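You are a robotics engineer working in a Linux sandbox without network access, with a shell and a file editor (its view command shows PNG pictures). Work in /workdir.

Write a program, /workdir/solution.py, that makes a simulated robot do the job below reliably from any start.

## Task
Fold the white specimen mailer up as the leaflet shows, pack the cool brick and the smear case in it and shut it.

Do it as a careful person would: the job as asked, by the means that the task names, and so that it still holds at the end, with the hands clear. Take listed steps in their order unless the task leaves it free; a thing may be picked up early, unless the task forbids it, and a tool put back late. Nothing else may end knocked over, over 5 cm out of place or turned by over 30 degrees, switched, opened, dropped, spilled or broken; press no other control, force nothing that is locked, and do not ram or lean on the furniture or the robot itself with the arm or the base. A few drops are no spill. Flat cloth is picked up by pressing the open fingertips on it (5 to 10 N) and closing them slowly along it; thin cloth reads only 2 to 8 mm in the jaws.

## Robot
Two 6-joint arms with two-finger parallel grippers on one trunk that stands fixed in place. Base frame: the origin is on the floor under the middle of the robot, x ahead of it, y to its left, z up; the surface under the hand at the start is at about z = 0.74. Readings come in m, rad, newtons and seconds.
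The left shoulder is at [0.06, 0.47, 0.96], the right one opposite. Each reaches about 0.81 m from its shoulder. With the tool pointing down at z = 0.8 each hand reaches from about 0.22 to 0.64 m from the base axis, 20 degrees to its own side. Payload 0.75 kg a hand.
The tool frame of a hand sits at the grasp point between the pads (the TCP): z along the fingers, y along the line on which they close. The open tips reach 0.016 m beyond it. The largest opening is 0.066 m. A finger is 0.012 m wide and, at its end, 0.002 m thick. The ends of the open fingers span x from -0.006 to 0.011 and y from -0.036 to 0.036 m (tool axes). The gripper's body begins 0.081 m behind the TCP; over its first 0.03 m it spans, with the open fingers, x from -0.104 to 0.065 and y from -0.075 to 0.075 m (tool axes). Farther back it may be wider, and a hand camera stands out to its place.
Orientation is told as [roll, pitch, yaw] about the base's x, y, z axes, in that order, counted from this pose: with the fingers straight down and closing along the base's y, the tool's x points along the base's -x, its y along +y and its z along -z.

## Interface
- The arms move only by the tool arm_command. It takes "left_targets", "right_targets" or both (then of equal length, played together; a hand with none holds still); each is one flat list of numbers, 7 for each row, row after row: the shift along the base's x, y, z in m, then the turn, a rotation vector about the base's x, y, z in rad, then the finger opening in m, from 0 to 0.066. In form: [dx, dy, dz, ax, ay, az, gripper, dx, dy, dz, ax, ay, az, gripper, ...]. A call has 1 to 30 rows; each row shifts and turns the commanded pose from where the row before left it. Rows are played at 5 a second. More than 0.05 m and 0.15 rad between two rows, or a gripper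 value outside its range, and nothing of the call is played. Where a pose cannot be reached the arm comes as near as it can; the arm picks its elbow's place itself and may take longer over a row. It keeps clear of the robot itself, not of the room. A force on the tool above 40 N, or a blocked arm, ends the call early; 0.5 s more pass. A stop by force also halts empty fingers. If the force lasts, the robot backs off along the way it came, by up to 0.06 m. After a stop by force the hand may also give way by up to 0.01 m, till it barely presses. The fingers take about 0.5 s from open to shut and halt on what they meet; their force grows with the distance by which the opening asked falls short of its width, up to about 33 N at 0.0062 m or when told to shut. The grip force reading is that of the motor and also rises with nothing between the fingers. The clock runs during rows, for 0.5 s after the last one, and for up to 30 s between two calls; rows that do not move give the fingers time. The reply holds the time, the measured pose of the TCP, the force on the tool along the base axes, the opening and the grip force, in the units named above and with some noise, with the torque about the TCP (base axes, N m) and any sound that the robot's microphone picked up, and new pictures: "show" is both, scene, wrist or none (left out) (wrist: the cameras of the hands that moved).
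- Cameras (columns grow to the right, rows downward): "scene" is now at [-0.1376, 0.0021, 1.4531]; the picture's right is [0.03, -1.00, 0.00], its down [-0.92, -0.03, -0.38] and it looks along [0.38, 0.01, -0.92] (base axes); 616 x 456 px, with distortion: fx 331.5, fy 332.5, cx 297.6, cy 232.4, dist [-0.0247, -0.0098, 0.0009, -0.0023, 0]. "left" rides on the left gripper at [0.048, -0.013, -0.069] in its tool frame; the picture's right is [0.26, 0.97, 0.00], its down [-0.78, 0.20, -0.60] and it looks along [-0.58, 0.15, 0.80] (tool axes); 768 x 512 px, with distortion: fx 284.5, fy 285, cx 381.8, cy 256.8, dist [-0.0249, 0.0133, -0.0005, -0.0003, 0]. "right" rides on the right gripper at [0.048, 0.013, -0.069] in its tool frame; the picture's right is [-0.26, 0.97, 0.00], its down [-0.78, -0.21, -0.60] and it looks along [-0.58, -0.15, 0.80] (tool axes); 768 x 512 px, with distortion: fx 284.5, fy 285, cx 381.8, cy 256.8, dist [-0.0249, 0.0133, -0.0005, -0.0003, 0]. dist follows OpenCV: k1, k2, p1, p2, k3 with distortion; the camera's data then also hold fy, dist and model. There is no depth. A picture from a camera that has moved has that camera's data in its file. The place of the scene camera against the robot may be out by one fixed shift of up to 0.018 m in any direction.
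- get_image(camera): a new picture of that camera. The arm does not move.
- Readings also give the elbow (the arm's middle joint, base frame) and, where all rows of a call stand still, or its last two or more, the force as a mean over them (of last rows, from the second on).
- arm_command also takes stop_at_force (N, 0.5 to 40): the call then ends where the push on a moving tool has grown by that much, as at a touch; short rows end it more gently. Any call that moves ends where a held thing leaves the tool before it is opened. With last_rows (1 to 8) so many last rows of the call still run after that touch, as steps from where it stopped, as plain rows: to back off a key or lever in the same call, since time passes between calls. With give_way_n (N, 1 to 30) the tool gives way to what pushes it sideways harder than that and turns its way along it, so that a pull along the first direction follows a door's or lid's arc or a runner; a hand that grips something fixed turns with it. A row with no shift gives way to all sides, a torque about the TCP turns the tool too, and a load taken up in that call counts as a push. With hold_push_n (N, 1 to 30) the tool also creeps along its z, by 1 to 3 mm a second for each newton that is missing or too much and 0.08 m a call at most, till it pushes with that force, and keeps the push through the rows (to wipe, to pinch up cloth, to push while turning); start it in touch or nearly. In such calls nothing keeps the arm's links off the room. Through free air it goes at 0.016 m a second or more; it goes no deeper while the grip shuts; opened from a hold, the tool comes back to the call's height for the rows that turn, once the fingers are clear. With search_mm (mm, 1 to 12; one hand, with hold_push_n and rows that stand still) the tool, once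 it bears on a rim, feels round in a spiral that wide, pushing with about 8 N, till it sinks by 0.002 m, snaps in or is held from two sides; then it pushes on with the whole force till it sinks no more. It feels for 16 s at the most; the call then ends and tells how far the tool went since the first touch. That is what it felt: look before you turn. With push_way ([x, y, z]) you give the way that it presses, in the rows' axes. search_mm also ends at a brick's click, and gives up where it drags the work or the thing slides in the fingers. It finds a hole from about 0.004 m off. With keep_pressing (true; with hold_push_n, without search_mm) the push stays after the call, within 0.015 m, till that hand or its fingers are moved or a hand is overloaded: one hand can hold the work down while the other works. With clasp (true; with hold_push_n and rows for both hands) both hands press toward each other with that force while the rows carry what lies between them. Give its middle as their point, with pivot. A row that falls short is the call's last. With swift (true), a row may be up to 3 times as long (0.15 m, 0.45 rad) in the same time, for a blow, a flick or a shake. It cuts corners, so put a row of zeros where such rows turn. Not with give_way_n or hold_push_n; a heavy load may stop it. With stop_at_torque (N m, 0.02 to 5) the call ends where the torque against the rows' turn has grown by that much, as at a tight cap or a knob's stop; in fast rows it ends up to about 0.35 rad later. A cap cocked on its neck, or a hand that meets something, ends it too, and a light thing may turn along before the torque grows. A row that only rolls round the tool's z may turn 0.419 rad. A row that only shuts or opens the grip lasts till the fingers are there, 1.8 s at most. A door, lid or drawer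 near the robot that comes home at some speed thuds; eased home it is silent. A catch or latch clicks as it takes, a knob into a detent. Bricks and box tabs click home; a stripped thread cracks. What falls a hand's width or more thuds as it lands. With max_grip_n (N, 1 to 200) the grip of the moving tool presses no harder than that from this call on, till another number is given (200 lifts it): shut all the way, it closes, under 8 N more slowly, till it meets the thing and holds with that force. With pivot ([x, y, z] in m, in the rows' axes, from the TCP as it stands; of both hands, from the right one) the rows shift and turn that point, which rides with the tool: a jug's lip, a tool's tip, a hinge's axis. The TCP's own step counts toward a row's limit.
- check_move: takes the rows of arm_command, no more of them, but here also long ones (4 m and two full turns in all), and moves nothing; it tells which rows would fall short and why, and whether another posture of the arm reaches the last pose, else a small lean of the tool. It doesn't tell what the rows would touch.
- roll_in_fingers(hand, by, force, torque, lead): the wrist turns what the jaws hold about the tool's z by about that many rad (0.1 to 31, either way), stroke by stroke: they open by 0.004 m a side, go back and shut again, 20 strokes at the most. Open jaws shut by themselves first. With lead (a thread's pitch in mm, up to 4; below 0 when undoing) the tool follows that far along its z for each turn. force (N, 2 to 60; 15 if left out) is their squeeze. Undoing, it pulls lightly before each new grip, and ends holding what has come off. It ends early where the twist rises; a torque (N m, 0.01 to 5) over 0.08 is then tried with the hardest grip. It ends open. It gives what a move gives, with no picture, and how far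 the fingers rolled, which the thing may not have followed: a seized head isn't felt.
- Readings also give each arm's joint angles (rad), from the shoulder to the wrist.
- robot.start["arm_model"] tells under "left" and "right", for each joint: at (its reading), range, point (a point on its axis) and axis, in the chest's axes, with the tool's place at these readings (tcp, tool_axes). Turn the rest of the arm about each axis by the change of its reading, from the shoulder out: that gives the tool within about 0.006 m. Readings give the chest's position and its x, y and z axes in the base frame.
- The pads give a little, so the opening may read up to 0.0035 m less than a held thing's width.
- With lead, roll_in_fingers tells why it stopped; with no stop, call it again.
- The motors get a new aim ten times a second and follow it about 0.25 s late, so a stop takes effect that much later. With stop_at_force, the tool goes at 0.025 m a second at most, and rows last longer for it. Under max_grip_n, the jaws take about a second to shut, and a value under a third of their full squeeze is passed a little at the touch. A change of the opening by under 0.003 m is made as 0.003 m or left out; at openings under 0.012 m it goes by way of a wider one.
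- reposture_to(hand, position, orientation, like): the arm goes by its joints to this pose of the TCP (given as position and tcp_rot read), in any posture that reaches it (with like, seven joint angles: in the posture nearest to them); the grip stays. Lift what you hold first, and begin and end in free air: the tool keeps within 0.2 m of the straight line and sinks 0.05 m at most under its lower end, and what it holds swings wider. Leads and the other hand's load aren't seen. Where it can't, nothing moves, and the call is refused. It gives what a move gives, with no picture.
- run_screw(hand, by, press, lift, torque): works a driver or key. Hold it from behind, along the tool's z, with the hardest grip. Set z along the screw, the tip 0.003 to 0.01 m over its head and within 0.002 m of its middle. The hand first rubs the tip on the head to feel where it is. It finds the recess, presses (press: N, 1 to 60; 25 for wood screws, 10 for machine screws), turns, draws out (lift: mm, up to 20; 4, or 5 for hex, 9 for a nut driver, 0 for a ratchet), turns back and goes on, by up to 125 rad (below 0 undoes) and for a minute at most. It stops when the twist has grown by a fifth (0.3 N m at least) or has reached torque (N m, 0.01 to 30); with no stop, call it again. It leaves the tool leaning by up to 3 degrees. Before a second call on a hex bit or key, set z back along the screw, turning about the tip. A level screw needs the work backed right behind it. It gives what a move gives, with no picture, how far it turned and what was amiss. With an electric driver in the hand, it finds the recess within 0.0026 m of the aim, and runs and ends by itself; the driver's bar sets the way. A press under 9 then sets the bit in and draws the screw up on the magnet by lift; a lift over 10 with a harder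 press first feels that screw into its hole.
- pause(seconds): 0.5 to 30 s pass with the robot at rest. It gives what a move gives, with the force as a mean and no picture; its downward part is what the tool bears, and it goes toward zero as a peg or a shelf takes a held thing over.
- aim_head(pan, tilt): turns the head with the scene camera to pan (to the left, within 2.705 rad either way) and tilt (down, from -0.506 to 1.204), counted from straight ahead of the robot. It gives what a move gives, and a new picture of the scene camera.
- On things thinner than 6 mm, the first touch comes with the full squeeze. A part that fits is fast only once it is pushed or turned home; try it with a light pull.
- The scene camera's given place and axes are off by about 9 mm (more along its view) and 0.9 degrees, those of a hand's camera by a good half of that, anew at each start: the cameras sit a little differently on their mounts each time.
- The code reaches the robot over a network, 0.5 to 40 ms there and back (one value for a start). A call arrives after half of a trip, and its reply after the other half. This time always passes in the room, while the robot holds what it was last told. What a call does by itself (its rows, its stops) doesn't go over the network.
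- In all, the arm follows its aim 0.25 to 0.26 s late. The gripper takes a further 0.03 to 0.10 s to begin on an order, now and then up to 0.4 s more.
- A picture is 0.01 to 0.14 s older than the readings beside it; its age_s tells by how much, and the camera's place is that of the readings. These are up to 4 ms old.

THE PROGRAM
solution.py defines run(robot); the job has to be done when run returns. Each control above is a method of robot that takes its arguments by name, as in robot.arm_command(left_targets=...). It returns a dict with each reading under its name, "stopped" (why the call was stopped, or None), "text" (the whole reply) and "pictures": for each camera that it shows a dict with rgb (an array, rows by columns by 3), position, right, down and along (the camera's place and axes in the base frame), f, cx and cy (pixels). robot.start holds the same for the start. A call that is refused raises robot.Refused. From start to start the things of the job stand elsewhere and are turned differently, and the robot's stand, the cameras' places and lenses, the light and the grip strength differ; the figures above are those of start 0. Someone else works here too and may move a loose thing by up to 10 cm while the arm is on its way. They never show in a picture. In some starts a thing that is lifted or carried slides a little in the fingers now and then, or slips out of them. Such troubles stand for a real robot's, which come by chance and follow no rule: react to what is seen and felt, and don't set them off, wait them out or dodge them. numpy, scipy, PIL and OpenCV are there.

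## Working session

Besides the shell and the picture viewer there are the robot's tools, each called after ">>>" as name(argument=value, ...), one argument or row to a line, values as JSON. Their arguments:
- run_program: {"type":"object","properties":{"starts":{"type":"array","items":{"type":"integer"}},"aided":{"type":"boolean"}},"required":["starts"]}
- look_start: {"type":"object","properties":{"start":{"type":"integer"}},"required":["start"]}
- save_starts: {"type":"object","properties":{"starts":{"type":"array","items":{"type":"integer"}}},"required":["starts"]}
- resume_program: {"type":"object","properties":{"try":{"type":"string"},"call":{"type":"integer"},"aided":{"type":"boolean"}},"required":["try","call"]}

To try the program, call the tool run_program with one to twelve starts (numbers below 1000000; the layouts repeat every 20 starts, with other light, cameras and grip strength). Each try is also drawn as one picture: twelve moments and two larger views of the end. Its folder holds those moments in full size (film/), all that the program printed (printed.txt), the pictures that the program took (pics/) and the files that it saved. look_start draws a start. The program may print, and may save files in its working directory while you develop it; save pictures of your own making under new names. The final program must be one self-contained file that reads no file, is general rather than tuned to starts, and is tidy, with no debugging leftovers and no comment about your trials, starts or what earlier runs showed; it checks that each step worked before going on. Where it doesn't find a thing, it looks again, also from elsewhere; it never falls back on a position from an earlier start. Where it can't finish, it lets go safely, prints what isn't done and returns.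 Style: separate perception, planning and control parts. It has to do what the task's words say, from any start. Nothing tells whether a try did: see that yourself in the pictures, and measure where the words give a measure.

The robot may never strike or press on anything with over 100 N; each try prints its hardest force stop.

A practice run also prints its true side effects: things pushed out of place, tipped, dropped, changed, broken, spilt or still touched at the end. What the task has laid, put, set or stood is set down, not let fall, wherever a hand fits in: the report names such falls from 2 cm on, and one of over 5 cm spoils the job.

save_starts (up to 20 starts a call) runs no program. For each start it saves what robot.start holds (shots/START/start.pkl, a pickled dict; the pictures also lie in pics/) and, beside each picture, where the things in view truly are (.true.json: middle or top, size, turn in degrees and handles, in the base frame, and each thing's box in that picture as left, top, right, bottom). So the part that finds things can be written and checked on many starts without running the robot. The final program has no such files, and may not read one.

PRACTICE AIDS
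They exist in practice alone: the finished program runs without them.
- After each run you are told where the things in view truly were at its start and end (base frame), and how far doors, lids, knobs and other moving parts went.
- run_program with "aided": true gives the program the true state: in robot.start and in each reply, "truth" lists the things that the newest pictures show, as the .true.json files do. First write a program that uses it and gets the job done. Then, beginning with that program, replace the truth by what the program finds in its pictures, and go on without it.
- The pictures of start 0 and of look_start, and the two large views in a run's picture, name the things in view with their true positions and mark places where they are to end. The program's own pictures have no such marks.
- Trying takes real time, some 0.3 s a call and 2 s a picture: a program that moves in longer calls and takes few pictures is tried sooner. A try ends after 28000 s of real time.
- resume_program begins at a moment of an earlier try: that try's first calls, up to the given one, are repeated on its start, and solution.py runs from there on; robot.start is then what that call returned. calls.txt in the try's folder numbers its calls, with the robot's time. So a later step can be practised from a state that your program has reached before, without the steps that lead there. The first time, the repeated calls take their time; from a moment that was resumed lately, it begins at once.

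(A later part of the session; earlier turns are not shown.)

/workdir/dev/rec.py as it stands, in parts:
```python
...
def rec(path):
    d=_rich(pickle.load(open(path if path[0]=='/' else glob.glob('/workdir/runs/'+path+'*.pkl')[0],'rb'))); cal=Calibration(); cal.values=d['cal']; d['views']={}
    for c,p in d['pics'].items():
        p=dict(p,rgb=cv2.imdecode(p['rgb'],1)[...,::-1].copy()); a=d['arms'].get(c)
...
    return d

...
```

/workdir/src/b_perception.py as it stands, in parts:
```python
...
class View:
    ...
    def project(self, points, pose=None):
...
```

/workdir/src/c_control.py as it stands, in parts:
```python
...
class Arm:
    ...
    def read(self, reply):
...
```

```bash
cd /workdir && cat src/f_fold.py
```

```text
class Job(Workbench):
    """The steps of the leaflet."""

    def note(self, *args):
        pass

    def survey(self):
        """Finds the flat blank and uses it to calibrate the arms and the cameras."""
        rig = self.rig
        for hand in HANDS:
            self.move(hand, parked(hand))
        rig.take(rig.robot.aim_head(pan=0.0, tilt=0.95))
        view = rig.look("scene")
        middle = table_pose(0.35, 0, 0)
        _, du, dv, turn, _ = match_blank(view, middle, 0.3, np.radians(np.arange(-60, 61, 4)))
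        blank = middle @ table_pose(du, dv, turn, 0)
        sightings = [Sighting(view, blank)]
        for hand in HANDS:
            for pose in survey_poses(hand, blank):
                self.move(hand, pose, OPEN)
                rig.grip({hand: OPEN}, rows=2)
                sightings.append(Sighting(rig.look(hand), blank))
            self.move(hand, parked(hand))
        blank, strain = rig.calibration.solve([s for s in sightings if s.good], blank)
        self.mailer = Mailer(blank)
        for arm in rig.arms.values():
            arm.restart()

    # ---- front and back walls ----

    def pry_lid(self):
        """Buckles the lid up by pushing on the rim of its right wing, so that the wing stays off the table."""
        rig = self.rig
        R, spot, outward = attitude(8, -22, 70), mm(211, -108, 0), rot_z(-0.34)[:, 0]
        corner = lowest_corner(R, OPEN, (1, 0, 0))

        def rim(back):
            return panel_poses({"back": back, "lid": min(0.8 * back, 10 + 0.2 * back)})["lid"] @ spot

        def push(back):
            return 10 * unit(mm(56.5, -40, 0) - rim(back))

        beside = placed(spot + 6 * MM * outward, R, corner)
        self.move("right", self.mailer.pose @ beside.shifted(mm(0, 0, 30)), OPEN)
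        self.hold("left", -8, 10, attitude(-5, 22, 90))
        frame, holder = self.mailer.pose, rig.goal("left")
        self.land({"right": frame @ beside}, 3)
        rig.follow({"right": [frame @ placed(spot, R, corner)] * 2, "left": [holder]}, step=2 * MM,
                   pushes={"right": frame.R @ push(0) + (0, 0, -3), "left": self.brace("left", frame.R @ push(0))})
        arc = (3, 6, 10, 15, 20)
        self.lead("right", [placed(rim(back), R, corner) for back in arc], 5, [push(back) for back in arc])
        self.note("pried")
        top = rig.goal("right")
        rig.follow({"right": [top.shifted(frame.R @ shift) for shift in mm((0, 0, 0), (22, -8, 0), (25, -45, 0))],
                    "left": [holder]}, step=6 * MM, pushes={"left": (0, 0, -14)}, free=["right"])
        self.mailer.angles.update(back=4, lid=3)

    def take_wing(self):
        """Scoops the raised wing up with the lower finger, pinches it and creases the back wall."""
        def tip(v, z):
            return placed(mm(178, v, z), attitude(0, -58, 0), mm(3.5, -33, 16.5))

        self.move("right", self.mailer.pose @ tip(-152, 25), OPEN)
        self.lead("right", [tip(-146, 8)], 8, free=True)
        self.lead("right", [tip(-143, 2.5)], 3, free=True)
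        self.lead("right", [tip(-123, 2.5)], 4)
        scoop = [(5, 12, 5, 17, 25, 66), (12, 15, 8, 20, 15, 66), (20, 18, 10, 25, 8, 66), (26, 18, 10, 30, 0, 26),
                 (32, 16, 8, 30, 0, 8)]
        self.lead("right", [wing_pinch(back, lid, 0, wing, 0, depth, ramp, width * MM)
                            for back, lid, wing, depth, ramp, width in scoop], 5, openings=[row[-1] * MM for row in scoop])
        self.rig.grip({"right": 0.0})
        self.note("pinched")
        self.lead("right", [wing_pinch(back, 6, twist) for back, twist in ((45, 10), (55, 25), (65, 30), (76, 30))], 6)
        self.wait(8)
        self.lead("right", [wing_pinch(60, 6, 10), wing_pinch(45, 6)], 6)
        self.mailer.angles.update(back=42, lid=6)
        self.lift_off("left")

    def carry(self, place):
        """Slides the mailer to a place by its pinched wing."""
        start, goal = self.mailer.pose, table_pose(*place, self.mailer.pose.p[2])
        pinch = wing_pinch(44, 6)
        raised = pinch.shifted(mm(0, 0, 2))
        self.rig.follow({"right": [start @ raised, goal @ raised, goal @ pinch]}, step=8 * MM)
        self.mailer.pose = goal

    def start_front(self):
        """Holds the front wall on the table and tips the rest of the mailer up, which creases that wall."""
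        self.hold("left", -78, -20, attitude(-22, 10, -90))
        self.lead("right", [wing_pinch(44, 6, twist, front=front)
                            for front, twist in ((10, 5), (20, 5), (35, 10), (45, 10), (53, 12), (63, 12))], 8)
        self.note("tipped")
        self.wait(12)
        self.lead("right", [wing_pinch(44, 6, front=front) for front in (55, 45, 35)], 8)
        self.lift_off("left")
        self.mailer.angles["front"] = 38
        self.move("left", rpy_pose((0.30, 0.30, 0.98), 0, 0, -1.2))
        self.lead("right", [wing_pinch(44, 6, front=front) for front in (25, 12, 0)], 8)
        self.mailer.angles.update(front=32, back=44)

    def press_home(self, hand, pose, push):
        """Presses till the hand has sunk to the pose, since card gives way slowly, and lets the crease take."""
        for harder in np.arange(1.0, 2.3, 0.12):
            self.lead(hand, [pose], 2, [harder * np.array(push)])
            self.wait(1.5)
            if self.rig.tool(hand).p[2] < (self.mailer.pose @ pose).p[2] + 1.5 * MM:
                break
        self.note("home", harder)
        self.lead(hand, [pose], 2, [0.6 * harder * np.array(push)])
        self.wait(8)
        self.note("held")

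    def fold_back(self, deepest=150):
        """Presses the back wall far over with the upright lid, so that it springs back to square."""
        self.lead("right", [wing_pinch(70, 6, 5), wing_pinch(100, 6, 5), wing_pinch(120, 0, 20)], 7)
        knots = [(127, -16, 16, 12), (134, -35, 10, 9), (141, -50, 5, 7)]
        self.lead("right", [wing_pinch(*row[:3]) for row in knots], 3, [(0, 0, -row[3]) for row in knots])
        self.press_home("right", wing_pinch(deepest, -50), (0, 0, -8))
        self.lead("right", [wing_pinch(*row) for row in ((135, -45), (115, -38), (92, -28))], 8)
        self.leave_wing()
        self.mailer.angles.update({"back": 89, "lid": -30, "left back ear": -20, "right back ear": -20})

    def leave_wing(self):
        self.rig.grip({"right": 0.05})
        self.slide("right", self.mailer.pose.R @ mm(0, -45, 0), self.mailer.pose.R @ mm(-30, -70, 40))

    def fold_front(self, deepest=150):
        """Pushes the front wall far over, so that it springs back to square."""
        start = self.mailer.angles["front"]
        first = front_push(start, -16, 0.056)
        self.move("right", self.mailer.pose @ first.shifted(mm(-8, 0, 25)), 0.056)
        self.lead("right", [first.shifted(mm(-8, 0, 0)), first.shifted(mm(-2, 0, 0))], 6, free=True)
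        knots = [(angle, -18, 0.056, 4, angle) for angle in (36, 50, 65, 80, 95) if angle > start]
        knots += [(110, -22, 0.05, 4, 115), (125, -25, 0.04, 5, 135), (138, -28, 0.035, 8, 152)]
        self.lead("right", [front_push(*row[:3]) for row in knots], 5,
                  [force * rot_y(np.radians(way))[:, 2] for *_, force, way in knots], [row[2] for row in knots])
        self.press_home("right", front_push(deepest, -28, 0.035), (2.6, 0, -9.7))
        self.lead("right", [front_push(*row, 0.035) for row in ((125, -25), (110, -22), (95, -20), (75, -20))], 10)
        self.slide("right", mm(0, 0, 40))
        self.mailer.angles.update({"front": 89, "left front ear": -20, "right front ear": -20})

    def square_walls(self):
        """Nudges both walls upright again: folding the ears in leaves them leaning out."""
        first = front_push(76, -12, 0.05)
        self.move("right", self.mailer.pose @ first.shifted(mm(-5, 0, 25)), 0.05)
        self.lead("right", [first.shifted(mm(-5, 0, 0))], 6, free=True)
        self.lead("right", [front_push(93, -12, 0.05)], 3, [(1.5, 0, 0)])
        self.note("front")
        self.lead("right", [first, first.shifted(mm(0, 0, 30))], 8, free=True)
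        lid = self.mailer.angles["lid"]
        around = wing_pinch(self.mailer.angles["back"], lid, opening=0.0)
        self.move("right", self.mailer.pose @ around @ Pose(mm(0, 0, -50)), 0.05)
        self.lead("right", [around], 8, free=True)
        self.lead("right", [wing_pinch(92, lid + 12, opening=0.05)], 4)
        self.note("back")
        self.lead("right", [wing_pinch(90, lid, opening=0.0)], 8, free=True)
        self.leave_wing()
        self.mailer.angles.update(front=89, back=89)

    # ---- ears ----

    EAR_SWEEPS = {
        "back": ((78, 139), [(-38, 12, 54, 90), (-10, 3, 48, 90), (25, -6, 42, 90), (50, -14, 26, 85), (75, -24, 12, 80), (100, -31, 5, 85),
                             (130, -33, 3, 90), (156, -33, 3, 90)]),
        "front": ((-80, 140), [(-38, 2, 45, 90), (30, 0, 45, 90), (70, 0, 38, 90), (100, 0, 22, 90), (130, 0, 8, 90),
                               (156, 0, 3, 90)]),
    }

    def fold_ear(self, hand, wall):
        """Sweeps an ear far in with a fingertip, so that it springs back to square."""
        s, ear = SIDE[hand], f"{hand} {wall} ear"
        (u, v), knots = self.EAR_SWEEPS[wall]

        def touch(angle, lean_u, lean_v, yaw):
            return against({**self.mailer.angles, ear: angle}, ear, (u, s * v), attitude(lean_u, s * lean_v, -s * yaw))

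        path = [touch(*row) for row in between(knots, 3)]
        self.move(hand, self.mailer.pose @ path[0] @ Pose(mm(0, 0, -40)), 0.0)
        self.lead(hand, path[:1], 8, free=True)
        self.lead(hand, path[1:], 5)
        self.wait(10)
        self.note(ear)
        back = touch(110, *knots[-1][1:])
        self.lead(hand, [touch(135, *knots[-1][1:]), back, back @ Pose(mm(0, 0, -50))], 10, free=True)
        self.mailer.angles[ear] = 90

    # ---- side walls ----

    def pry_flap(self, hand):
        """Buckles a side flap up by pushing on its end, so that the end stays off the table."""
        s, inner = SIDE[hand], f"{hand} inner"
        out, R = np.array([0, s, 0.0]), attitude(0, 18 * s, 0)

        def rim(outer, rest):
            return under_edge(flap_angles(hand, outer, rest / 2, rest / 2), inner, (0, s * 220.4), R, 0.04, out)

        def push(outer, rest):
            return 7 * unit(s * mm(0, 98, 0) - rim(outer, rest) @ lowest_corner(R, 0.04, out))

        beside = self.mailer.pose @ rim(0, 0).shifted(mm(0, 7 * s, 1))
        self.move(hand, beside.shifted(mm(0, 0, 20)), 0.04)
        self.land({hand: beside}, 2)
        self.lead(hand, [rim(0, 0).shifted(mm(0, 0, 1))] * 3, 2, [(0, -6 * s, -2)])
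        arc = ((2, 3), (4, 9), (6, 16), (5, 24), (3, 32), (1, 40), (0, 48))
        self.lead(hand, [rim(*row) for row in arc], 3, [push(*row) for row in arc])
        self.wait(3)
        self.note("pried")
        self.lead(hand, [rim(*arc[-1]), rim(*arc[-1]).shifted(0.03 * out)], 6, free=True)
        self.mailer.angles.update(flap_angles(hand, 0, 14, 3))

    def raise_flap(self, hand):
        """Slips a finger under the flap's end and lifts the outer wall up against the ears."""
        s, inner = SIDE[hand], f"{hand} inner"
        out, R = np.array([0, s, 0.0]), attitude(0, 42 * s, 0)

        def tip(v, z):
            return placed(mm(0, s * v, z), R, lowest_corner(R, 0.04, out))

        def touch(*angles):
            return against(flap_angles(hand, *angles), inner, (-5, s * 208), R, 0.04, out)

        self.lead(hand, [tip(240, 25), tip(230, 8)], 8, free=True)
        self.lead(hand, [tip(228, 3)], 3, free=True)
        self.lead(hand, [tip(205, 3)], 3, [-2 * out])
        self.lead(hand, [touch(*row) for row in ((5, 18, 6), (20, 20, 8), (40, 21, 9), (55, 21, 9), (70, 21, 9), (85, 21, 9),
                                                 (90, 26, 12), (90, 36, 15))], 7)
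        self.note("up")
        self.wait(5)
        self.lead(hand, [touch(*row) for row in ((85, 24, 7), (60, 22, 5), (35, 18, 3))], 12, free=True)
        self.slide(hand, -0.03 * self.rig.goal(hand).R[:, 2])
        self.mailer.angles.update(flap_angles(hand, 48, 24, 6))

    def roll_flap(self, hand):
        """Rolls the inner wall over and down with one finger while the other backs the outer wall."""
        s, inner = SIDE[hand], f"{hand} inner"
        inward, lean_u = np.array([0, -s, 0.0]), -18

        def touch(outer, top, bend, lean):
            return against(flap_angles(hand, outer, top, bend), inner, (-12, s * 208), attitude(lean_u, s * lean, 0), 0.056, inward)

        def astride(v, z, outside, lean=0):
            R, opening = attitude(lean_u, s * lean, 0), (outside - v) * MM / np.cos(np.radians(lean))
            return placed(mm(-12, s * v, z), R, lowest_corner(R, opening, inward)), opening

        path = [touch(*row) for row in ((35, 18, 3, 15), (60, 24, 8, 15), (88, 25, 9, 15), (90, 38, 15, 15), (90, 55, 15, 15),
                                        (90, 70, 15, 10))]
        self.move(hand, self.mailer.pose @ path[0].shifted(mm(0, 0, 25)), 0.056)
        self.lead(hand, path[:1], 8, free=True)
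        self.lead(hand, path[1:], 6)
        self.note("over")
        poses, openings = zip(*[astride(*row) for row in (
            (47, 54, 100.6, 8), (52, 38, 101, 5), (55, 24, 104), (55, 14, 104), (57, 6, 104), (68, 6, 102), (76, 6, 101),
            (85, 6, 100))])
        self.lead(hand, poses, 3, openings=openings)
        self.note("down")

    def latch_flap(self, hand):
        """Squeezes the double wall lightly and strokes it downward till both tabs have clicked into their slots."""
        def stroke(z):
            return placed(mm(-5, SIDE[hand] * 95, z), attitude(-18, 0, 0))

        self.rig.sounds.clear()
        for squeeze in (8, 11, 14):
            self.lead(hand, [stroke(30)], 6, openings=[0.016], free=True)
            self.rig.grip({hand: 0.0}, max_grip_n=squeeze)
            self.lead(hand, [stroke(21)], 2, [(0, 0, -0.8 * squeeze)])
            self.lead(hand, [self.mailer.pose.inverse() @ self.rig.tool(hand)], 4)
            self.rig.grip({hand: 0.02}, max_grip_n=200)
            self.note("stroked")
            if self.rig.sounds.count("click") >= 2:
                break
        self.slide(hand, mm(0, 0, 55))
        self.mailer.angles.update(flap_angles(hand, 90, 81, 99))

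    def fold_side(self, hand):
        s = SIDE[hand]
        self.hold(OTHER[hand], -16, -s * 37, attitude(0, -s * 19, -s * 90))
        self.pry_flap(hand)
        self.raise_flap(hand)
        self.roll_flap(hand)
        self.latch_flap(hand)
        self.lift_off(OTHER[hand])

    # ---- packing ----

    def pack(self, item, level):
        """Lays an item in the middle of the mailer, `level` above the table, with its length from side to side."""
        rig, hand = self.rig, "left" if item.pose.p[1] > 0 else "right"
        held = self.pick(hand, item)
        width = rig.arms[hand].width
        tool = max((table_pose(-MM, 0, turn, level) @ held.inverse() for turn in (-np.pi / 2, np.pi / 2)),
                   key=lambda pose: -SIDE[hand] * pose.R[1, 2])
        self.move(hand, self.mailer.pose @ tool.shifted(mm(-8, 0, 85)))
        self.lead(hand, [tool.shifted(mm(-4, 0, 45)), tool.shifted(mm(0, 0, 8))], 8, free=True)
        self.note("above")
        self.lead(hand, [tool], 2)
        self.note("down")
        rig.grip({hand: width + 7 * MM}, max_grip_n=200)
        self.lead(hand, [tool.shifted(mm(0, 0, 30)), tool.shifted(mm(-8, 0, 75))], 8, free=True)
        item.pose = self.mailer.pose @ table_pose(0, 0, np.pi / 2, level)
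        self.move(hand, parked(hand))

    # ---- the lid ----

    def pinch_wall(self, hand):
        """Holds the mailer by its side wall."""
        pose = placed(mm(-22, SIDE[hand] * 95, 32), attitude(-28, 0, 0))
        self.move(hand, self.mailer.pose @ pose @ Pose(mm(0, 0, -55)), 0.034)
        self.lead(hand, [pose], 8, free=True)
        self.rig.grip({hand: 0.0})
        self.lead(hand, [pose], 2, [(0, 0, -8)])

    def let_go_wall(self, hand):
        self.lead(hand, [self.mailer.pose.inverse() @ self.rig.tool(hand)], 4)
        self.rig.grip({hand: 0.03})
        self.slide(hand, -0.055 * self.rig.goal(hand).R[:, 2])

    def turn_flap(self, hand, name, grip, deepest, rest):
        """Pinches a flap of the lid with the hand at `grip` (in the flat blank) and turns it about its crease."""
        def pinch(angle):
            return panel_poses({**self.mailer.angles, name: angle})[name] @ grip

        start, away = self.mailer.angles[name], Pose(mm(0, 0, -55))
        self.move(hand, self.mailer.pose @ pinch(start) @ away, 0.06)
        self.lead(hand, [pinch(start)], 8, free=True)
        self.rig.grip({hand: 0.0})
        self.note("pinched")
        self.lead(hand, [pinch(angle) for angle in np.linspace(start, deepest, 9)[1:]], 8)
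        self.wait(6)
        self.note("turned")
        self.lead(hand, [pinch(angle) for angle in np.linspace(deepest, rest, 4)[1:]], 10)
        self.rig.grip({hand: 0.03})
        self.lead(hand, [pinch(rest) @ away], 10, free=True)
        self.mailer.angles[name] = rest

    def fold_tuck(self, hand):
        s = SIDE[hand]
        grip = placed(mm(243, s * 50, 1.4), rot_z(np.radians(-30 * s)) @ attitude(0, 90 * s, 180))
        self.turn_flap(hand, "tuck", grip, 115, 66)

    def fold_wing(self, hand, deepest=156):
        """Turns a wing in, then squeezes it far over toward the lid, so that it springs back to square."""
        s, wing = SIDE[hand], f"{hand} wing"
        grip = placed(mm(162, s * 111, 1.4), rot_z(np.radians(-46 * s)) @ attitude(0, 90 * s, 0))
        self.turn_flap(hand, wing, grip, 104, 58)
        self.note("let go")
        lid, R = panel_poses(self.mailer.angles)["lid"], attitude(0, 90 * s, 0)

        def pad(v, z, opening):
            return lid @ placed(mm(178, s * v, z), R, TIP + (0, np.sign(R[2, 1]) * opening * MM / 2, 0))

        def go(knots, step, free=False):
            self.lead(hand, [pad(*row) for row in knots], step, openings=[row[2] * MM for row in knots], free=free)

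        squeezed = 2 + 49.4 * np.sin(np.radians(deepest))
        self.move(hand, self.mailer.pose @ pad(150, 26, 60), 0.06)
        go([(125, 26, 60)], 8, True)
        go([(105, 28, 60), (92, 34, 60), (78, 36, 56), (50, 33, 45), (36, 31, 38)], 5)
        self.note("swept")
        go([(36, squeezed, squeezed)], 3)
        self.wait(6)
        self.note("squeezed")
        go([(36, 45, 48), (45, 61, 66), (45, 61, 66), (150, 61, 66)], 8, True)
        self.mailer.angles[wing] = 92

    def shut_lid(self, hand):
        """Pulls the lid down with one finger while the other turns the tuck flap in behind the front wall."""
        s, other = SIDE[hand], OTHER[hand]
        holder = touching(mm(-15, -s * 91, 61.5), attitude(0, -s * 68, 0))
        self.move(other, self.mailer.pose @ holder.shifted(mm(0, -s * 5, 22)), 0.0)
        self.land({other: self.mailer.pose @ holder}, 11)

        def hand_attitude(lid, tilt):
            return rot_y(np.radians(-tilt)) @ attitude(0, s * np.interp(lid, (0, 50), (35, 6)), -s * 90)

        def pull(lid, tilt, opening=OPEN, at=212):
            angles = {**self.mailer.angles, "lid": lid}
            return against(angles, "lid", (at, 0), hand_attitude(lid, tilt), opening, (1, 0, 0))

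        def astride(lid, tuck, depth):
            poses = panel_poses({**self.mailer.angles, "lid": lid, "tuck": tuck})
            behind, before = poses["lid"] @ mm(210, 0, 0), poses["tuck"] @ mm(224.4 + depth, 0, 0)
            across = behind - before
            R, opening = hand_attitude(lid, np.degrees(np.arctan2(across[2], across[0]))), np.linalg.norm(across)
            return placed(before, R, lowest_corner(R, opening, (-1, 0, 0))), opening

        start = self.mailer.angles["lid"]
        first = pull(start - 10, 0)
        self.move(hand, self.mailer.pose @ first @ Pose(mm(0, 0, -70)), OPEN)
        self.lead(hand, [first], 8, free=True)
        arc = (0, 15, 30, 45, 54)
        self.lead(hand, [pull(lid, 0) for lid in arc], 6, [-2.3 * rot_y(np.radians(-lid))[:, 0] for lid in arc])
        self.note("lid")
        poses, openings = zip(*[astride(54, *row) for row in ((66, 34), (85, 36), (100, 36), (116, 36))])
        self.lead(hand, poses, 4, [(-1, 0, -2), (1, 0, -3), (1.5, 0, -3), (1.8, 0, -3)], openings)
        self.note("squeezed")
        push = self.insist(hand, poses[-1])
        self.note("insisted", push)
        poses, openings = zip(*[astride(*row) for row in ((62, 114, 33), (70, 106, 27))])
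        self.lead(hand, poses, 3, [push], openings)
        self.note("entered")
        self.lead(hand, [pull(71, 15, 0.06), pull(80, 10, 0.06)], 5, openings=[0.06])
        self.note("in")
        self.lift_off(other)
        self.lead(hand, [pull(91, 5, 0.06, 212)] * 2, 4, [(0, 0, -4), (0, 0, -10)])
        self.wait(4)
        self.note("pressed")
        self.lift_off(hand)
        self.mailer.angles.update(lid=90, tuck=90)

    def work(self):
        self.survey()
        for item in self.items:
            self.find(item)
            if abs(item.pose.p[1]) < 0.40:
                self.set_aside(item)
        self.walls()
        self.ears()
        self.sides()
        self.packing()
        self.closing()

    def walls(self):
        self.drag(PRYING_PLACE)
        self.pry_lid()
        self.measure("back", "lid")
        self.take_wing()
        self.move("left", rpy_pose((0.30, 0.20, 0.92), 0, 0, -1.2), OPEN)
        self.carry(FOLDING_PLACE)
        self.measure("back", "lid")
        self.start_front()
        self.stand_back("left")
        self.measure("front", "back", "lid")
        self.hold("left", 0, 175, attitude(0, 28, 90), OPEN)
        self.fold_back()
        self.stand_back("right")
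        self.measure("front", "back", "lid")
        self.fold_front()
        self.lift_off("left")
        self.stand_back(*HANDS)
        self.measure("front", "back", "lid", *EARS)

    def ears(self):
        for hand in HANDS:
            other, s = OTHER[hand], -SIDE[hand]
            self.hold(other, 0, 120 * s, attitude(0, 28 * s, 90 * s), OPEN, 18)
            self.fold_ear(hand, "back")
            self.fold_ear(hand, "front")
            self.lift_off(other)
            self.stand_back(*HANDS)
            self.measure("front", "back", "lid", *EARS)
        self.hold("left", 0, 175, attitude(0, 28, 90), OPEN)
        self.square_walls()
        self.lift_off("left")
        self.stand_back(*HANDS)
        self.measure("front", "back", "lid", *EARS)

    def sides(self):
        for hand in ("right", "left"):
            self.fold_side(hand)
            self.stand_back(OTHER[hand], hand)
            self.measure("front", "back", "lid", *flap_angles(hand, 0, 0, 0))

    def packing(self):
        for item, level in zip(self.items, (CARD, CARD + 0.016)):
            for hand in HANDS:
                self.move(hand, parked(hand))
            self.find(item)
            self.pack(item, level)
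            self.stand_back(*HANDS)
            self.measure("lid")

    def closing(self):
        self.pinch_wall("left")
        self.fold_tuck("right")
        self.fold_wing("right")
        self.let_go_wall("left")
        self.stand_back(*HANDS)
        self.measure("lid", "tuck", "right wing")
        self.pinch_wall("right")
        self.fold_wing("left")
        self.let_go_wall("right")
        self.stand_back(*HANDS)
        self.measure("lid", "tuck", "left wing", "right wing")
        self.shut_lid("left")
        self.stand_back(*HANDS)
        self.measure("lid", "tuck")


EARS = [f"{side} {wall} ear" for side in HANDS for wall in ("back", "front")]
```

```bash
cd /workdir && cat dev/rec.py dev/vt.py dev/dry.py dev/log.py dev/sheet.py; ls runs | tail -12; ls runs/070_start1 | head -80; cat solution.py
```

```text
import os; os.chdir('/tmp')
exec(open('/workdir/dev/lib.py').read())
def rec(path):
    d=_rich(pickle.load(open(path if path[0]=='/' else glob.glob('/workdir/runs/'+path+'*.pkl')[0],'rb'))); cal=Calibration(); cal.values=d['cal']; d['views']={}
    for c,p in d['pics'].items():
        p=dict(p,rgb=cv2.imdecode(p['rgb'],1)[...,::-1].copy()); a=d['arms'].get(c)
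        v=View(c,p,a['joints'],a['reading']) if a else View(c,p); v.pose=v.expected=cal.camera_pose(v); d['views'][c]=v
        v.hands={h:(forward(h,a['joints']+cal.offsets(h)),a['width']) for h,a in d['arms'].items()}
    return d

def overlay(v,m,zoom=1,radius=2):
    im=cv2.resize(v.raw[...,::-1],None,fx=zoom,fy=zoom,interpolation=cv2.INTER_CUBIC); e=Edges(v,m); off,ok=e.search(radius)
    for p,k,l in zip(e.pixels,ok,e.line): cv2.circle(im,tuple(np.int32(((p+0.5)*zoom-0.5)*16)),20,((255,0,255) if l else (0,255,0)) if k else (0,0,255),-1,cv2.LINE_AA,4)
    return im
"""python3 dev/vt.py 'glob' [draw]: test the tracker on recorded measurements"""
import sys,time
exec(open('/workdir/dev/rec.py').read())
rows=[]
for f in sorted(glob.glob('/workdir/runs/'+sys.argv[1]+'*.pkl')):
    d=rec(f); V=[d['views'][c] for c in ('scene','left','right') if c in d['views']]; t=time.time()
    m=track_mailer(V,Mailer(d['prior']['pose'],d['prior']['angles']),d['creases'])
    sup=[Edges(v,m).search(2)[1] for v in V]
    print(f[14:-4],((m.pose.p-d['B'].p)[:2]*1000).round(1),np.degrees(yaw_of(m.pose)-yaw_of(d['B'])).round(1),*[f"{short(c)}={m.angles[c]:.0f}"+(f"({m.angles[c]-d['A'][c]:+.1f})" if c in d['A'] else '') for c in d['creases']],'|',*[f'{s.sum()}/{len(s)}' for s in sup],'|',*[round(np.linalg.norm(v.pose@v.expected.inverse()@m.pose.p-m.pose.p)*1000,1) for v in V],f'{time.time()-t:.1f}s')
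    if len(sys.argv)>2 and len(V)==3: rows.append(np.hstack([overlay(V[0],m,3)[3*125:3*125+512,3*200:3*400]]+[overlay(v,m)[::-1,::-1] for v in V[1:]]))
if rows: cv2.imwrite('/tmp/a.png',np.vstack(rows[:4]))
"""dry run of solution.py on a kinematic stand-in: python3 dev/dry.py"""
import os,sys,time; os.makedirs('/tmp/dry',exist_ok=True); os.chdir('/tmp/dry')
G={'__name__':'dry'}; exec(compile(open(sys.argv[1] if len(sys.argv)>1 else '/workdir/solution.py').read(),'solution.py','exec'),G); globals().update({k:v for k,v in G.items() if k!='__name__'})
class Mock:
    class Refused(Exception): pass
    def __init__(s): s.pose={h:parked(h) for h in HANDS}; s.w={h:OPEN for h in HANDS}; s.q={h:None for h in HANDS}; s.t=0; s.start=s.reply()
    def reply(s,**k):
        r=dict(time_s=s.t,stopped=None,text='',truth=[],pictures={},**k)
        for h in HANDS:
            q=inverse(h,s.pose[h],s.q[h]); s.q[h]=q
            r.update({h+'_position':s.pose[h].p,h+'_tcp_rot':Rotation.from_matrix(s.pose[h].R@FINGERS_DOWN).as_euler('xyz'),h+'_joint angles':np.insert(q,2,0),h+'_width':max(s.w[h],0.002),h+'_contact_force':np.zeros(3),h+'_torque':np.zeros(3),h+'_grip_force':0})
        return r
    def arm_command(s,**k):
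        for h in HANDS:
            for row in np.reshape(k.get(h+'_targets',[]),(-1,7)):
                assert np.linalg.norm(row[:3])<=0.05 and np.linalg.norm(row[3:6])<=0.15
                s.pose[h]=Pose(s.pose[h].p+row[:3],rot_vec(row[3:6])@s.pose[h].R); s.w[h]=row[6]; s.q[h]=inverse(h,s.pose[h],s.q[h])
        s.t+=1; return s.reply()
    def pause(s,**k): return s.reply()
    def aim_head(s,**k): return s.reply()
m=Mock()
Arm.SAG=Arm.DRAG=Arm.DRAG_BY_LOAD=np.zeros(6); Arm.STIFFNESS=np.full(6,1e9)
def adopt(rig):
    for h,a in rig.arms.items():
        m.pose[h]=a.aim; m.w[h]=a.grip; m.q[h]=None
    rig.take(m.reply())
    for a in rig.arms.values(): a.restart()
_res,_load=G['resume'],G['load']
def resume2(*a): rig=_res(*a); adopt(rig); return rig
def load2(*a): rig,k=_load(*a); adopt(rig); return rig,k
G['resume'],G['load']=resume2,load2
G['snap']=G['tell']=lambda *a,**k:None
def meas(s,*a,**k):
    if s.mailer.pose is None: s.mailer.pose=table_pose(0.3375,0.004,0.04,0.7404)
    return s.mailer.pose
Dev.measure=Dev.see=meas; Dev.st=lambda *a,**k:None
def find(s,it,cam=None):
    if it.pose is None: it.pose={'cool brick':table_pose(0.305,0.377,np.radians(-115)),'smear case':table_pose(0.434,-0.285,np.radians(118))}[it.name]
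def _sv(s):
    s.mailer.pose=table_pose(0.3375,0.004,0.04,0.7404)
Dev.survey=_sv
Dev.find=find; Rig.look=lambda s,c:None
_play=Rig.play
def play(s,paths,grips=None,*a,**k):
    import traceback
    where=[f'{f.name}:{f.lineno}' for f in traceback.extract_stack() if ('solution' in f.filename or 'job' in f.filename or '/f_' in f.filename or '/g_' in f.filename) and f.name not in('lead','move')][-2:]; names=' '.join(where)
    for h,p in paths.items():
        g=np.broadcast_to((grips or {}).get(h,s.arms[h].grip),len(p)); q=np.array(p); msg=[]
        if q[:,4].min()<0.22: msg.append(f'pitch {q[:,4].min():.2f}')
        if min(map(joint_margin,q))<0.1: msg.append(f'margin {min(map(joint_margin,q)):.2f} {q[np.argmin(list(map(joint_margin,q)))]}')
        far=max(np.linalg.norm(forward(h,x)@(0,0,-0.2)-shoulder(h)) for x in q)
        if far>0.585: msg.append(f'reach {far:.3f}')
        o=OTHER[h]; og=[]
        for i,(x,w) in enumerate(zip(q,g)):
            T=forward(h,x); S=T@np.vstack([b.skin for b in hand_solids(h,round(w*1000))[2:]]); A=hand_skin(h,T,w)
            oq=paths[o][min(i,len(paths[o])-1)] if o in paths else s.joints(o); L=forward(o,oq).inverse()@A
            og.append((S[:,2].min()-0.74,np.maximum(A[:,0]-PLATFORM_FRONT,A[:,2]-PLATFORM_TOP).min(),((LEAFLET_FOOT-A[:,0])*0.87+(A[:,2]-0.74)*0.48).min(),min(b.distances(L).min() for b in hand_solids(o,round(s.arms[o].grip*1000)))-0.012))
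        for n,v in zip(('table','platform','leaflet','hand'),np.min(og,0)):
            if v<0.007: msg.append(f'{n} {v*1000:.0f}')
        N=G['NOTES']
        if callable(N.get('B')) and N['B']() is not None:
            cl=box_cloud(N['A']()); Bi=N['B']().inverse(); W={}
            for x,w in list(zip(q,g))[::2]+[(q[-1],g[-1])]:
                for kk,v in gaps(h,Bi@forward(h,x),w*1000,cl,0.4).items():
                    if "/" in kk and kk.split("/")[1] not in ("table","platform") and (kk[0]!="f" or kk.split('/')[1] in ('lid','tuck','RW','LW') and 'wing' not in names and 'lid' not in names and 'back' not in names and 'square' not in names): W[kk]=min(W.get(kk,99),v)
            msg+=[f'{k}={v:.0f}' for k,v in W.items() if v<5]
        if msg: print('  !',where,h,*msg)
    return _play(s,paths,grips,*a,**k)
Rig.play=play
_sp=Rig.solve_path
def sp(s,hand,poses):
    try: return _sp(s,hand,poses)
    except Unfinished:
        q=s.joints(hand); print("  from",q)
        for p in poses[::max(1,len(poses)//6)]+poses[-1:]:
            q=inverse(hand,p,q); print("    ",p.p.round(3),q)
        raise
Rig.solve_path=sp
t=time.time(); G['run'](m); print('dry ok',m.t,'calls',round(time.time()-t,1),'s')
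"""python3 dev/log.py RUNDIR a b : tips in the believed box frame, forces"""
import os,sys; run=os.path.abspath(sys.argv[1]); os.chdir('/tmp')
exec(open('/workdir/dev/lib.py').read())
L=pickle.load(open(run+'/log.pkl','rb')); S=pickle.load(open(run+'/states.pkl','rb'))
np.set_printoptions(precision=1,suppress=True,linewidth=200,formatter={'float':lambda x:f'{x:.1f}'})
for e in L:
    if int(sys.argv[2])<=e['n']<=int(sys.argv[3]):
        d=_rich(S[min(k for k in S if k>=e['n'])]); B=d['notes']['B']; cal=d['cal']; out=[]
        for h in HANDS:
            T=forward(h,e[h]['q']+cal[h][:6]); G=forward(h,d['arms'][h]['goal']+cal[h][:6]); t=B.inverse()@T@TIP*1000
            out.append(f"{h[0].upper() if h in e['moved'] else h[0]}{t} e{t-B.inverse()@G@TIP*1000} F{e[h]['F'].round().astype(int)}")
        print(e['n'],*out,'' if e['ok'] else 'STOP')
import sys,glob,cv2,numpy as np,os
run=sys.argv[1] if len(sys.argv)>1 and sys.argv[1]!='-' else sorted(glob.glob('/workdir/runs/*'),key=os.path.getmtime)[-1]
fs=sorted(glob.glob(run+'/v_*.jpg'),key=lambda f:int(os.path.basename(f).split('_')[1]))
if len(sys.argv)>2: a,b=map(int,sys.argv[2].split(':')); fs=fs[a:b]
ims=[]
for f in fs:
    im=cv2.imread(f); cv2.putText(im,os.path.basename(f)[2:-4],(5,30),0,1,(0,255,255),2); ims.append(im)
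W=max(i.shape[1] for i in ims); ims=[cv2.copyMakeBorder(i,0,0,0,W-i.shape[1],0) for i in ims]
best=max(range(1,7),key=lambda c:min(1700/(c*W),1300/(512*-(-len(ims)//c))))
while len(ims)%best: ims.append(ims[0]*0)
S=np.vstack([np.hstack(ims[i:i+best]) for i in range(0,len(ims),best)]); k=min(1,1700/S.shape[1],1300/S.shape[0])
cv2.imwrite('/tmp/a.png',cv2.resize(S,None,fx=k,fy=k,interpolation=cv2.INTER_AREA)); print(run,len(fs))
062_start12
063_start12
064_start12
065_start12
066_start12
067_start12
068_start12
069_start12
070_start1
070_start16
070_start3
070_start8
calls.txt
film
film.png
i_050.pkl
i_053.pkl
i_063.pkl
i_066.pkl
i_315.pkl
i_318.pkl
i_336.pkl
i_339.pkl
log.pkl
m_049.pkl
m_085.pkl
m_094.pkl
m_106.pkl
m_121.pkl
m_135.pkl
m_155.pkl
m_170.pkl
m_191.pkl
m_212.pkl
m_231.pkl
m_267.pkl
m_312.pkl
m_333.pkl
m_354.pkl
m_392.pkl
m_419.pkl
m_439.pkl
pics
printed.txt
solution.py
states.pkl
exec(open('/workdir/dev/lib.py').read())
def run(robot):
    d=Dev(Rig(Counter(robot)))
    try: d.work()
    except Unfinished as e: print('UNFINISHED',e)
```

```bash
cd /workdir && for s in 1 3 8 16; do echo == $s; cut -c1-200 runs/070_start$s/printed.txt | grep -v "stops so far" | head -50; done; ls shots/0 shots/0/pics
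```

```text
== 1
survey off [ 3.22 -1.65 -0.04] -0.73
#85 box [300.  28.] -18.7
#94 box [304.  20.] -15.3
#106 box [302.  23.] -16.0 back=-0 lid=5
#121 box [407.   3.] 1.4 back=44 lid=4
#135 box [404.   8.] 2.0 front=32? back=44 lid=4
#155 box [404.   8.] 2.2 front=32 back=86 lid=-30?
#170 box [406.   9.] 2.9 front=89? back=86? lid=-30? LBE=-21 LFE=-13 RBE=-21 RFE=-13
#191 box [407.   9.] 2.7 front=89? back=86? lid=-30? LBE=90 LFE=89 RBE=-21 RFE=-13
#212 box [407.   9.] 2.7 front=89? back=86? lid=-30? LBE=90 LFE=89 RBE=92 RFE=87
#231 box [406.   9.] 2.9 front=89? back=89? lid=-30? LBE=90 LFE=89 RBE=92 RFE=87
  <254 arm_command> stopped in row 27 (right hand): the held thing left the tool
  <258 arm_command> heard: click, click
#267 box [398.  13.] 5.5 front=89? back=89? lid=-30? RO=90 RT=81 RI=98
#312 box [390.   9.] 1.8 front=89? back=89? lid=-24 LO=0 LT=-0 LI=0
#333 box [390.   8.] -1.1 lid=-24?
#354 box [390.   8.] -1.1 lid=-24?
  <381 arm_command> stopped in row 1 (right hand): the held thing left the tool
#392 box [387.   6.] -3.2 lid=-24? tuck=63 RW=90
#419 box [386.   6.] -2.7 lid=-24? tuck=63 LW=91 RW=90
#439 box [385.   7.] -2.7 lid=91 tuck=88
== 3
survey off [-0.42  5.97  0.59] 0.33
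#72 box [310.  14.] -14.3
#84 box [307.  17.] -15.5 back=-0 lid=3
#99 box [306.  26.] -12.0 back=-1 lid=2
UNFINISHED the left hand was stopped on its way
== 8
survey off [-1.95  2.09 -0.2 ] 0.05
  <54 arm_command> left hand out of reach, approached as far as the arm can: row 2 (row 2: the arm would meet the robot's body; short by 0.007 m and 0.0 rad)
  <55 arm_command> left hand out of reach, approached as far as the arm can: row 1 (row 1: the arm would meet the robot's body; short by 0.006 m and 0.0 rad)
#84 box [303.  15.] -13.6
#96 box [299.  20.] -15.3 back=0 lid=2
#111 box [399.   6.] 5.9 back=44 lid=5
#125 box [392.  22.] 9.3 front=32? back=46 lid=4
#143 box [397.  27.] 10.0 front=33 back=81 lid=-30?
#160 box [399.  27.] 10.4 front=89? back=81? lid=-30? LBE=-10 LFE=-13 RBE=-10 RFE=-13
#181 box [400.  28.] 10.2 front=89? back=81? lid=-30? LBE=90 LFE=87 RBE=-10 RFE=-13
UNFINISHED the right hand cannot reach [ 0.54 -0.11  0.79]
== 16
survey off [-3.53  1.29  0.15] 0.63
UNFINISHED the left hand cannot reach [0.36 0.47 0.81]
shots/0:
pics
start.pkl

shots/0/pics:
000_left.json
000_left.png
000_left.true.json
000_right.json
000_right.png
000_right.true.json
000_scene.json
000_scene.png
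000_scene.true.json
```

View /workdir/runs/070_start1/film.png

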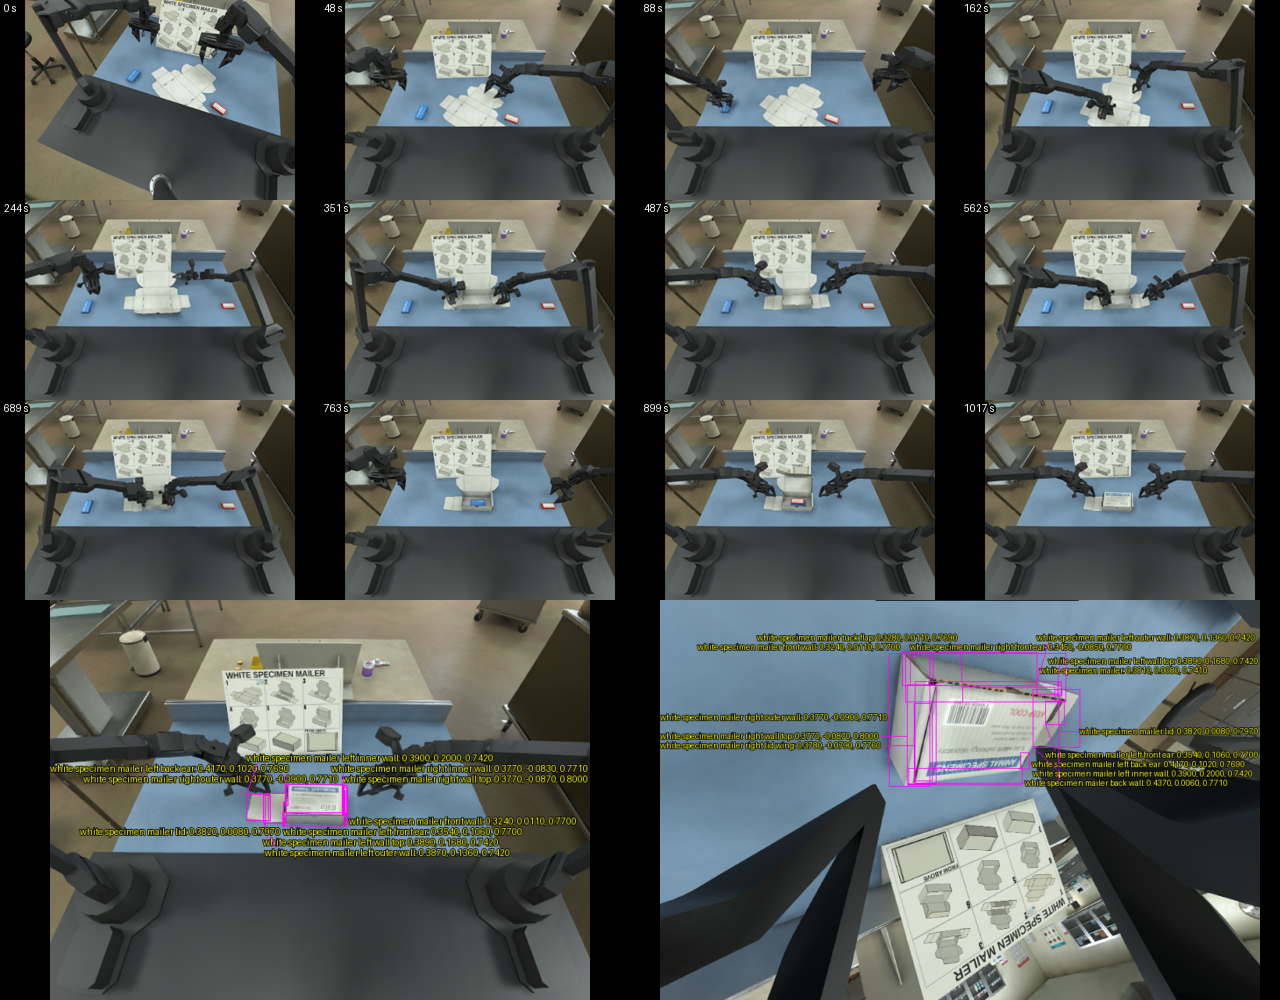

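```bash
cd /workdir && python3 dev/vt.py '070_start*/m_' 2>&1 | cut -c1-200
```

```text
070_start1/m_049 [ 3.  -1.9] -0.7 | 177/236 | 0.1 0.4s
070_start1/m_085 [ 2.5 -1.5] -0.6 | 114/178 38/39 26/45 | 0.4 0.4 1.3 0.4s
070_start1/m_094 [ 2.2 -1.4] -0.4 | 105/172 43/44 38/47 | 0.4 0.7 1.3 0.4s
070_start1/m_106 [ 2.6 -2.2] -0.4 back=-1(-0.7) lid=6(+0.7) | 129/197 8/14 79/81 | 0.4 0.2 0.6 0.9s
070_start1/m_121 [ 3.2 -3.3] -0.6 back=43(-1.3) lid=6(+1.4) | 162/207 159/161 2/41 | 0.6 0.2 0.8 0.9s
070_start1/m_135 [ 2.5 -3. ] -0.6 front=31 back=43(-1.1) lid=6(+1.1) | 164/221 151/188 8/42 | 0.2 0.3 0.1 1.2s
070_start1/m_155 [ 2.  -3.1] -0.7 front=32(+0.2) back=83(-2.9) lid=-19 | 175/230 30/31 160/223 | 0.5 0.6 1.1 1.2s
070_start1/m_170 [ 2.9 -2.7] -0.9 front=88 back=85 lid=-25 LBE=-21(-0.0) LFE=-13(+0.3) RBE=-21(+0.2) RFE=-13(+0.2) | 180/240 225/293 218/291 | 0.2 0.9 0.6 2.2s
070_start1/m_191 [ 2.8 -3.4] -0.7 front=84 back=78 lid=-25 LBE=88(-1.4) LFE=87(-2.4) RBE=-21(+0.4) RFE=-12(+0.5) | 186/242 239/302 203/278 | 0.3 0.6 0.8 2.2s
070_start1/m_212 [ 2.6 -3.2] -0.7 front=84 back=78 lid=-25 LBE=88(-1.6) LFE=87(-2.3) RBE=91(-1.3) RFE=86(-1.3) | 185/237 220/283 207/281 | 0.3 0.3 0.5 2.1s
070_start1/m_231 [ 2.8 -3.2] -0.8 front=89 back=86 lid=-20 LBE=88(-1.5) LFE=87(-2.1) RBE=91(-1.0) RFE=86(-1.0) | 183/233 208/282 194/273 | 0.2 0.4 0.6 2.1s
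070_start1/m_267 [ 3.3 -3.4] -0.5 front=88 back=88 lid=-23 RO=89(-0.7) RT=61(-19.9) RI=127(+28.4) | 189/247 227/295 134/225 | 0.7 1.2 0.7 2.0s
070_start1/m_312 [ 3.3 -3.6] -0.7 front=91 back=88 lid=-24(+0.1) LO=94(+94.4) LT=75(+74.7) LI=99(+99.0) | 148/264 149/254 116/241 | 0.6 0.7 0.6 1.9s
070_start1/m_333 [ 3.  -3.3] -0.4 lid=-25 | 185/231 218/299 152/236 | 0.8 1.1 0.6 0.8s
070_start1/m_354 [ 2.9 -3.2] -0.5 lid=-26 | 185/236 216/294 148/231 | 0.6 0.6 0.7 0.8s
070_start1/m_392 [ 3.  -3.2] -0.3 lid=-26 tuck=64(+0.7) RW=89(-0.9) | 190/237 235/285 174/253 | 1.0 0.7 0.5 1.2s
070_start1/m_419 [ 3.3 -3. ] -0.5 lid=-25 tuck=63(+0.0) LW=90(-1.5) RW=89(-0.9) | 199/241 262/318 162/242 | 1.0 0.5 0.6 1.4s
070_start1/m_439 [ 2.9 -3.1] -0.4 lid=87(-3.9) tuck=86(-2.9) | 216/223 228/253 172/189 | 1.4 0.5 2.6 1.0s
070_start16/m_049 [-3.8  1.4] 0.7 | 230/235 | 0.0 0.4s
070_start3/m_049 [-0.7  6. ] 0.4 | 183/234 | 0.0 0.4s
070_start3/m_072 [-1.4  6.2] 0.4 | 107/181 44/45 29/30 | 0.3 1.0 0.7 0.4s
070_start3/m_084 [-1.3  6. ] 0.3 back=1(+0.6) lid=2(-0.7) | 125/187 9/15 65/67 | 0.4 0.7 0.8 0.9s
070_start3/m_099 [-0.2  5.9] 0.5 back=-0(+0.9) lid=2(-0.5) | 163/232 140/154 29/29 | 0.3 0.8 0.9 1.0s
070_start8/m_049 [-2.   1.9] 0.1 | 155/235 | 0.1 0.4s
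070_start8/m_084 [-3.3  2.6] 0.0 | 112/184 43/44 48/49 | 0.8 1.9 1.2 0.4s
070_start8/m_096 [-2.3  2.7] 0.1 back=0(+0.1) lid=2(-0.2) | 130/196 10/11 79/81 | 0.4 0.9 0.4 1.0s
070_start8/m_111 [-2.8  2.2] 0.3 back=45(+0.6) lid=7(+2.0) | 163/209 145/165 6/42 | 0.4 0.6 0.4 1.2s
070_start8/m_125 [-0.9  3.5] -0.6 front=29 back=45(-0.4) lid=2(-2.0) | 162/213 96/174 7/49 | 2.3 2.0 0.5 1.6s
070_start8/m_143 [-3.1  1.9] -0.0 front=34(+1.2) back=81(-0.9) lid=-28 | 160/220 11/28 144/231 | 1.3 1.5 1.8 1.3s
070_start8/m_160 [-2.2  2.7] 0.2 front=88 back=80 lid=-22 LBE=-11(-0.6) LFE=-13(+0.2) RBE=-10(+0.2) RFE=-13(+0.0) | 163/216 203/286 187/261 | 0.4 0.8 1.0 2.2s
070_start8/m_181 [-2.6  2.4] 0.4 front=81 back=71 lid=-25 LBE=89(-1.2) LFE=84(-2.5) RBE=-10(+0.2) RFE=-13(+0.3) | 176/224 206/292 190/279 | 0.5 1.0 0.7 2.1s
```

```bash
cd /workdir && cat > /tmp/t.py <<'E'
exec(open('/workdir/dev/rec.py').read())
ims=[]
for f in sorted(glob.glob('/workdir/runs/070_*/i_*.pkl')):
    d=rec(f); t=d['O'][d['item']]
    for c,v in d['views'].items():
        p=v.project(np.array(t['centre'])); r=30 if c=='scene' else 120
        im=cv2.getRectSubPix(v.raw[...,::-1].copy(),(2*r,2*r),tuple(map(float,p))); ims.append(cv2.resize(im,(240,240),interpolation=cv2.INTER_CUBIC))
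while len(ims)%7: ims.append(ims[0]*0)
cv2.imwrite('/tmp/a.png',np.vstack([np.hstack(ims[i:i+7]) for i in range(0,len(ims),7)]))
print(t)
E
python3 /tmp/t.py
```

```text
{'name': 'smear case', 'centre': [0.459, -0.21, 0.748], 'size': [0.084, 0.04, 0.016], 'yaw': -139.0, 'tilt': 0, 'foot_top_z': [0.74, 0.756]}
```

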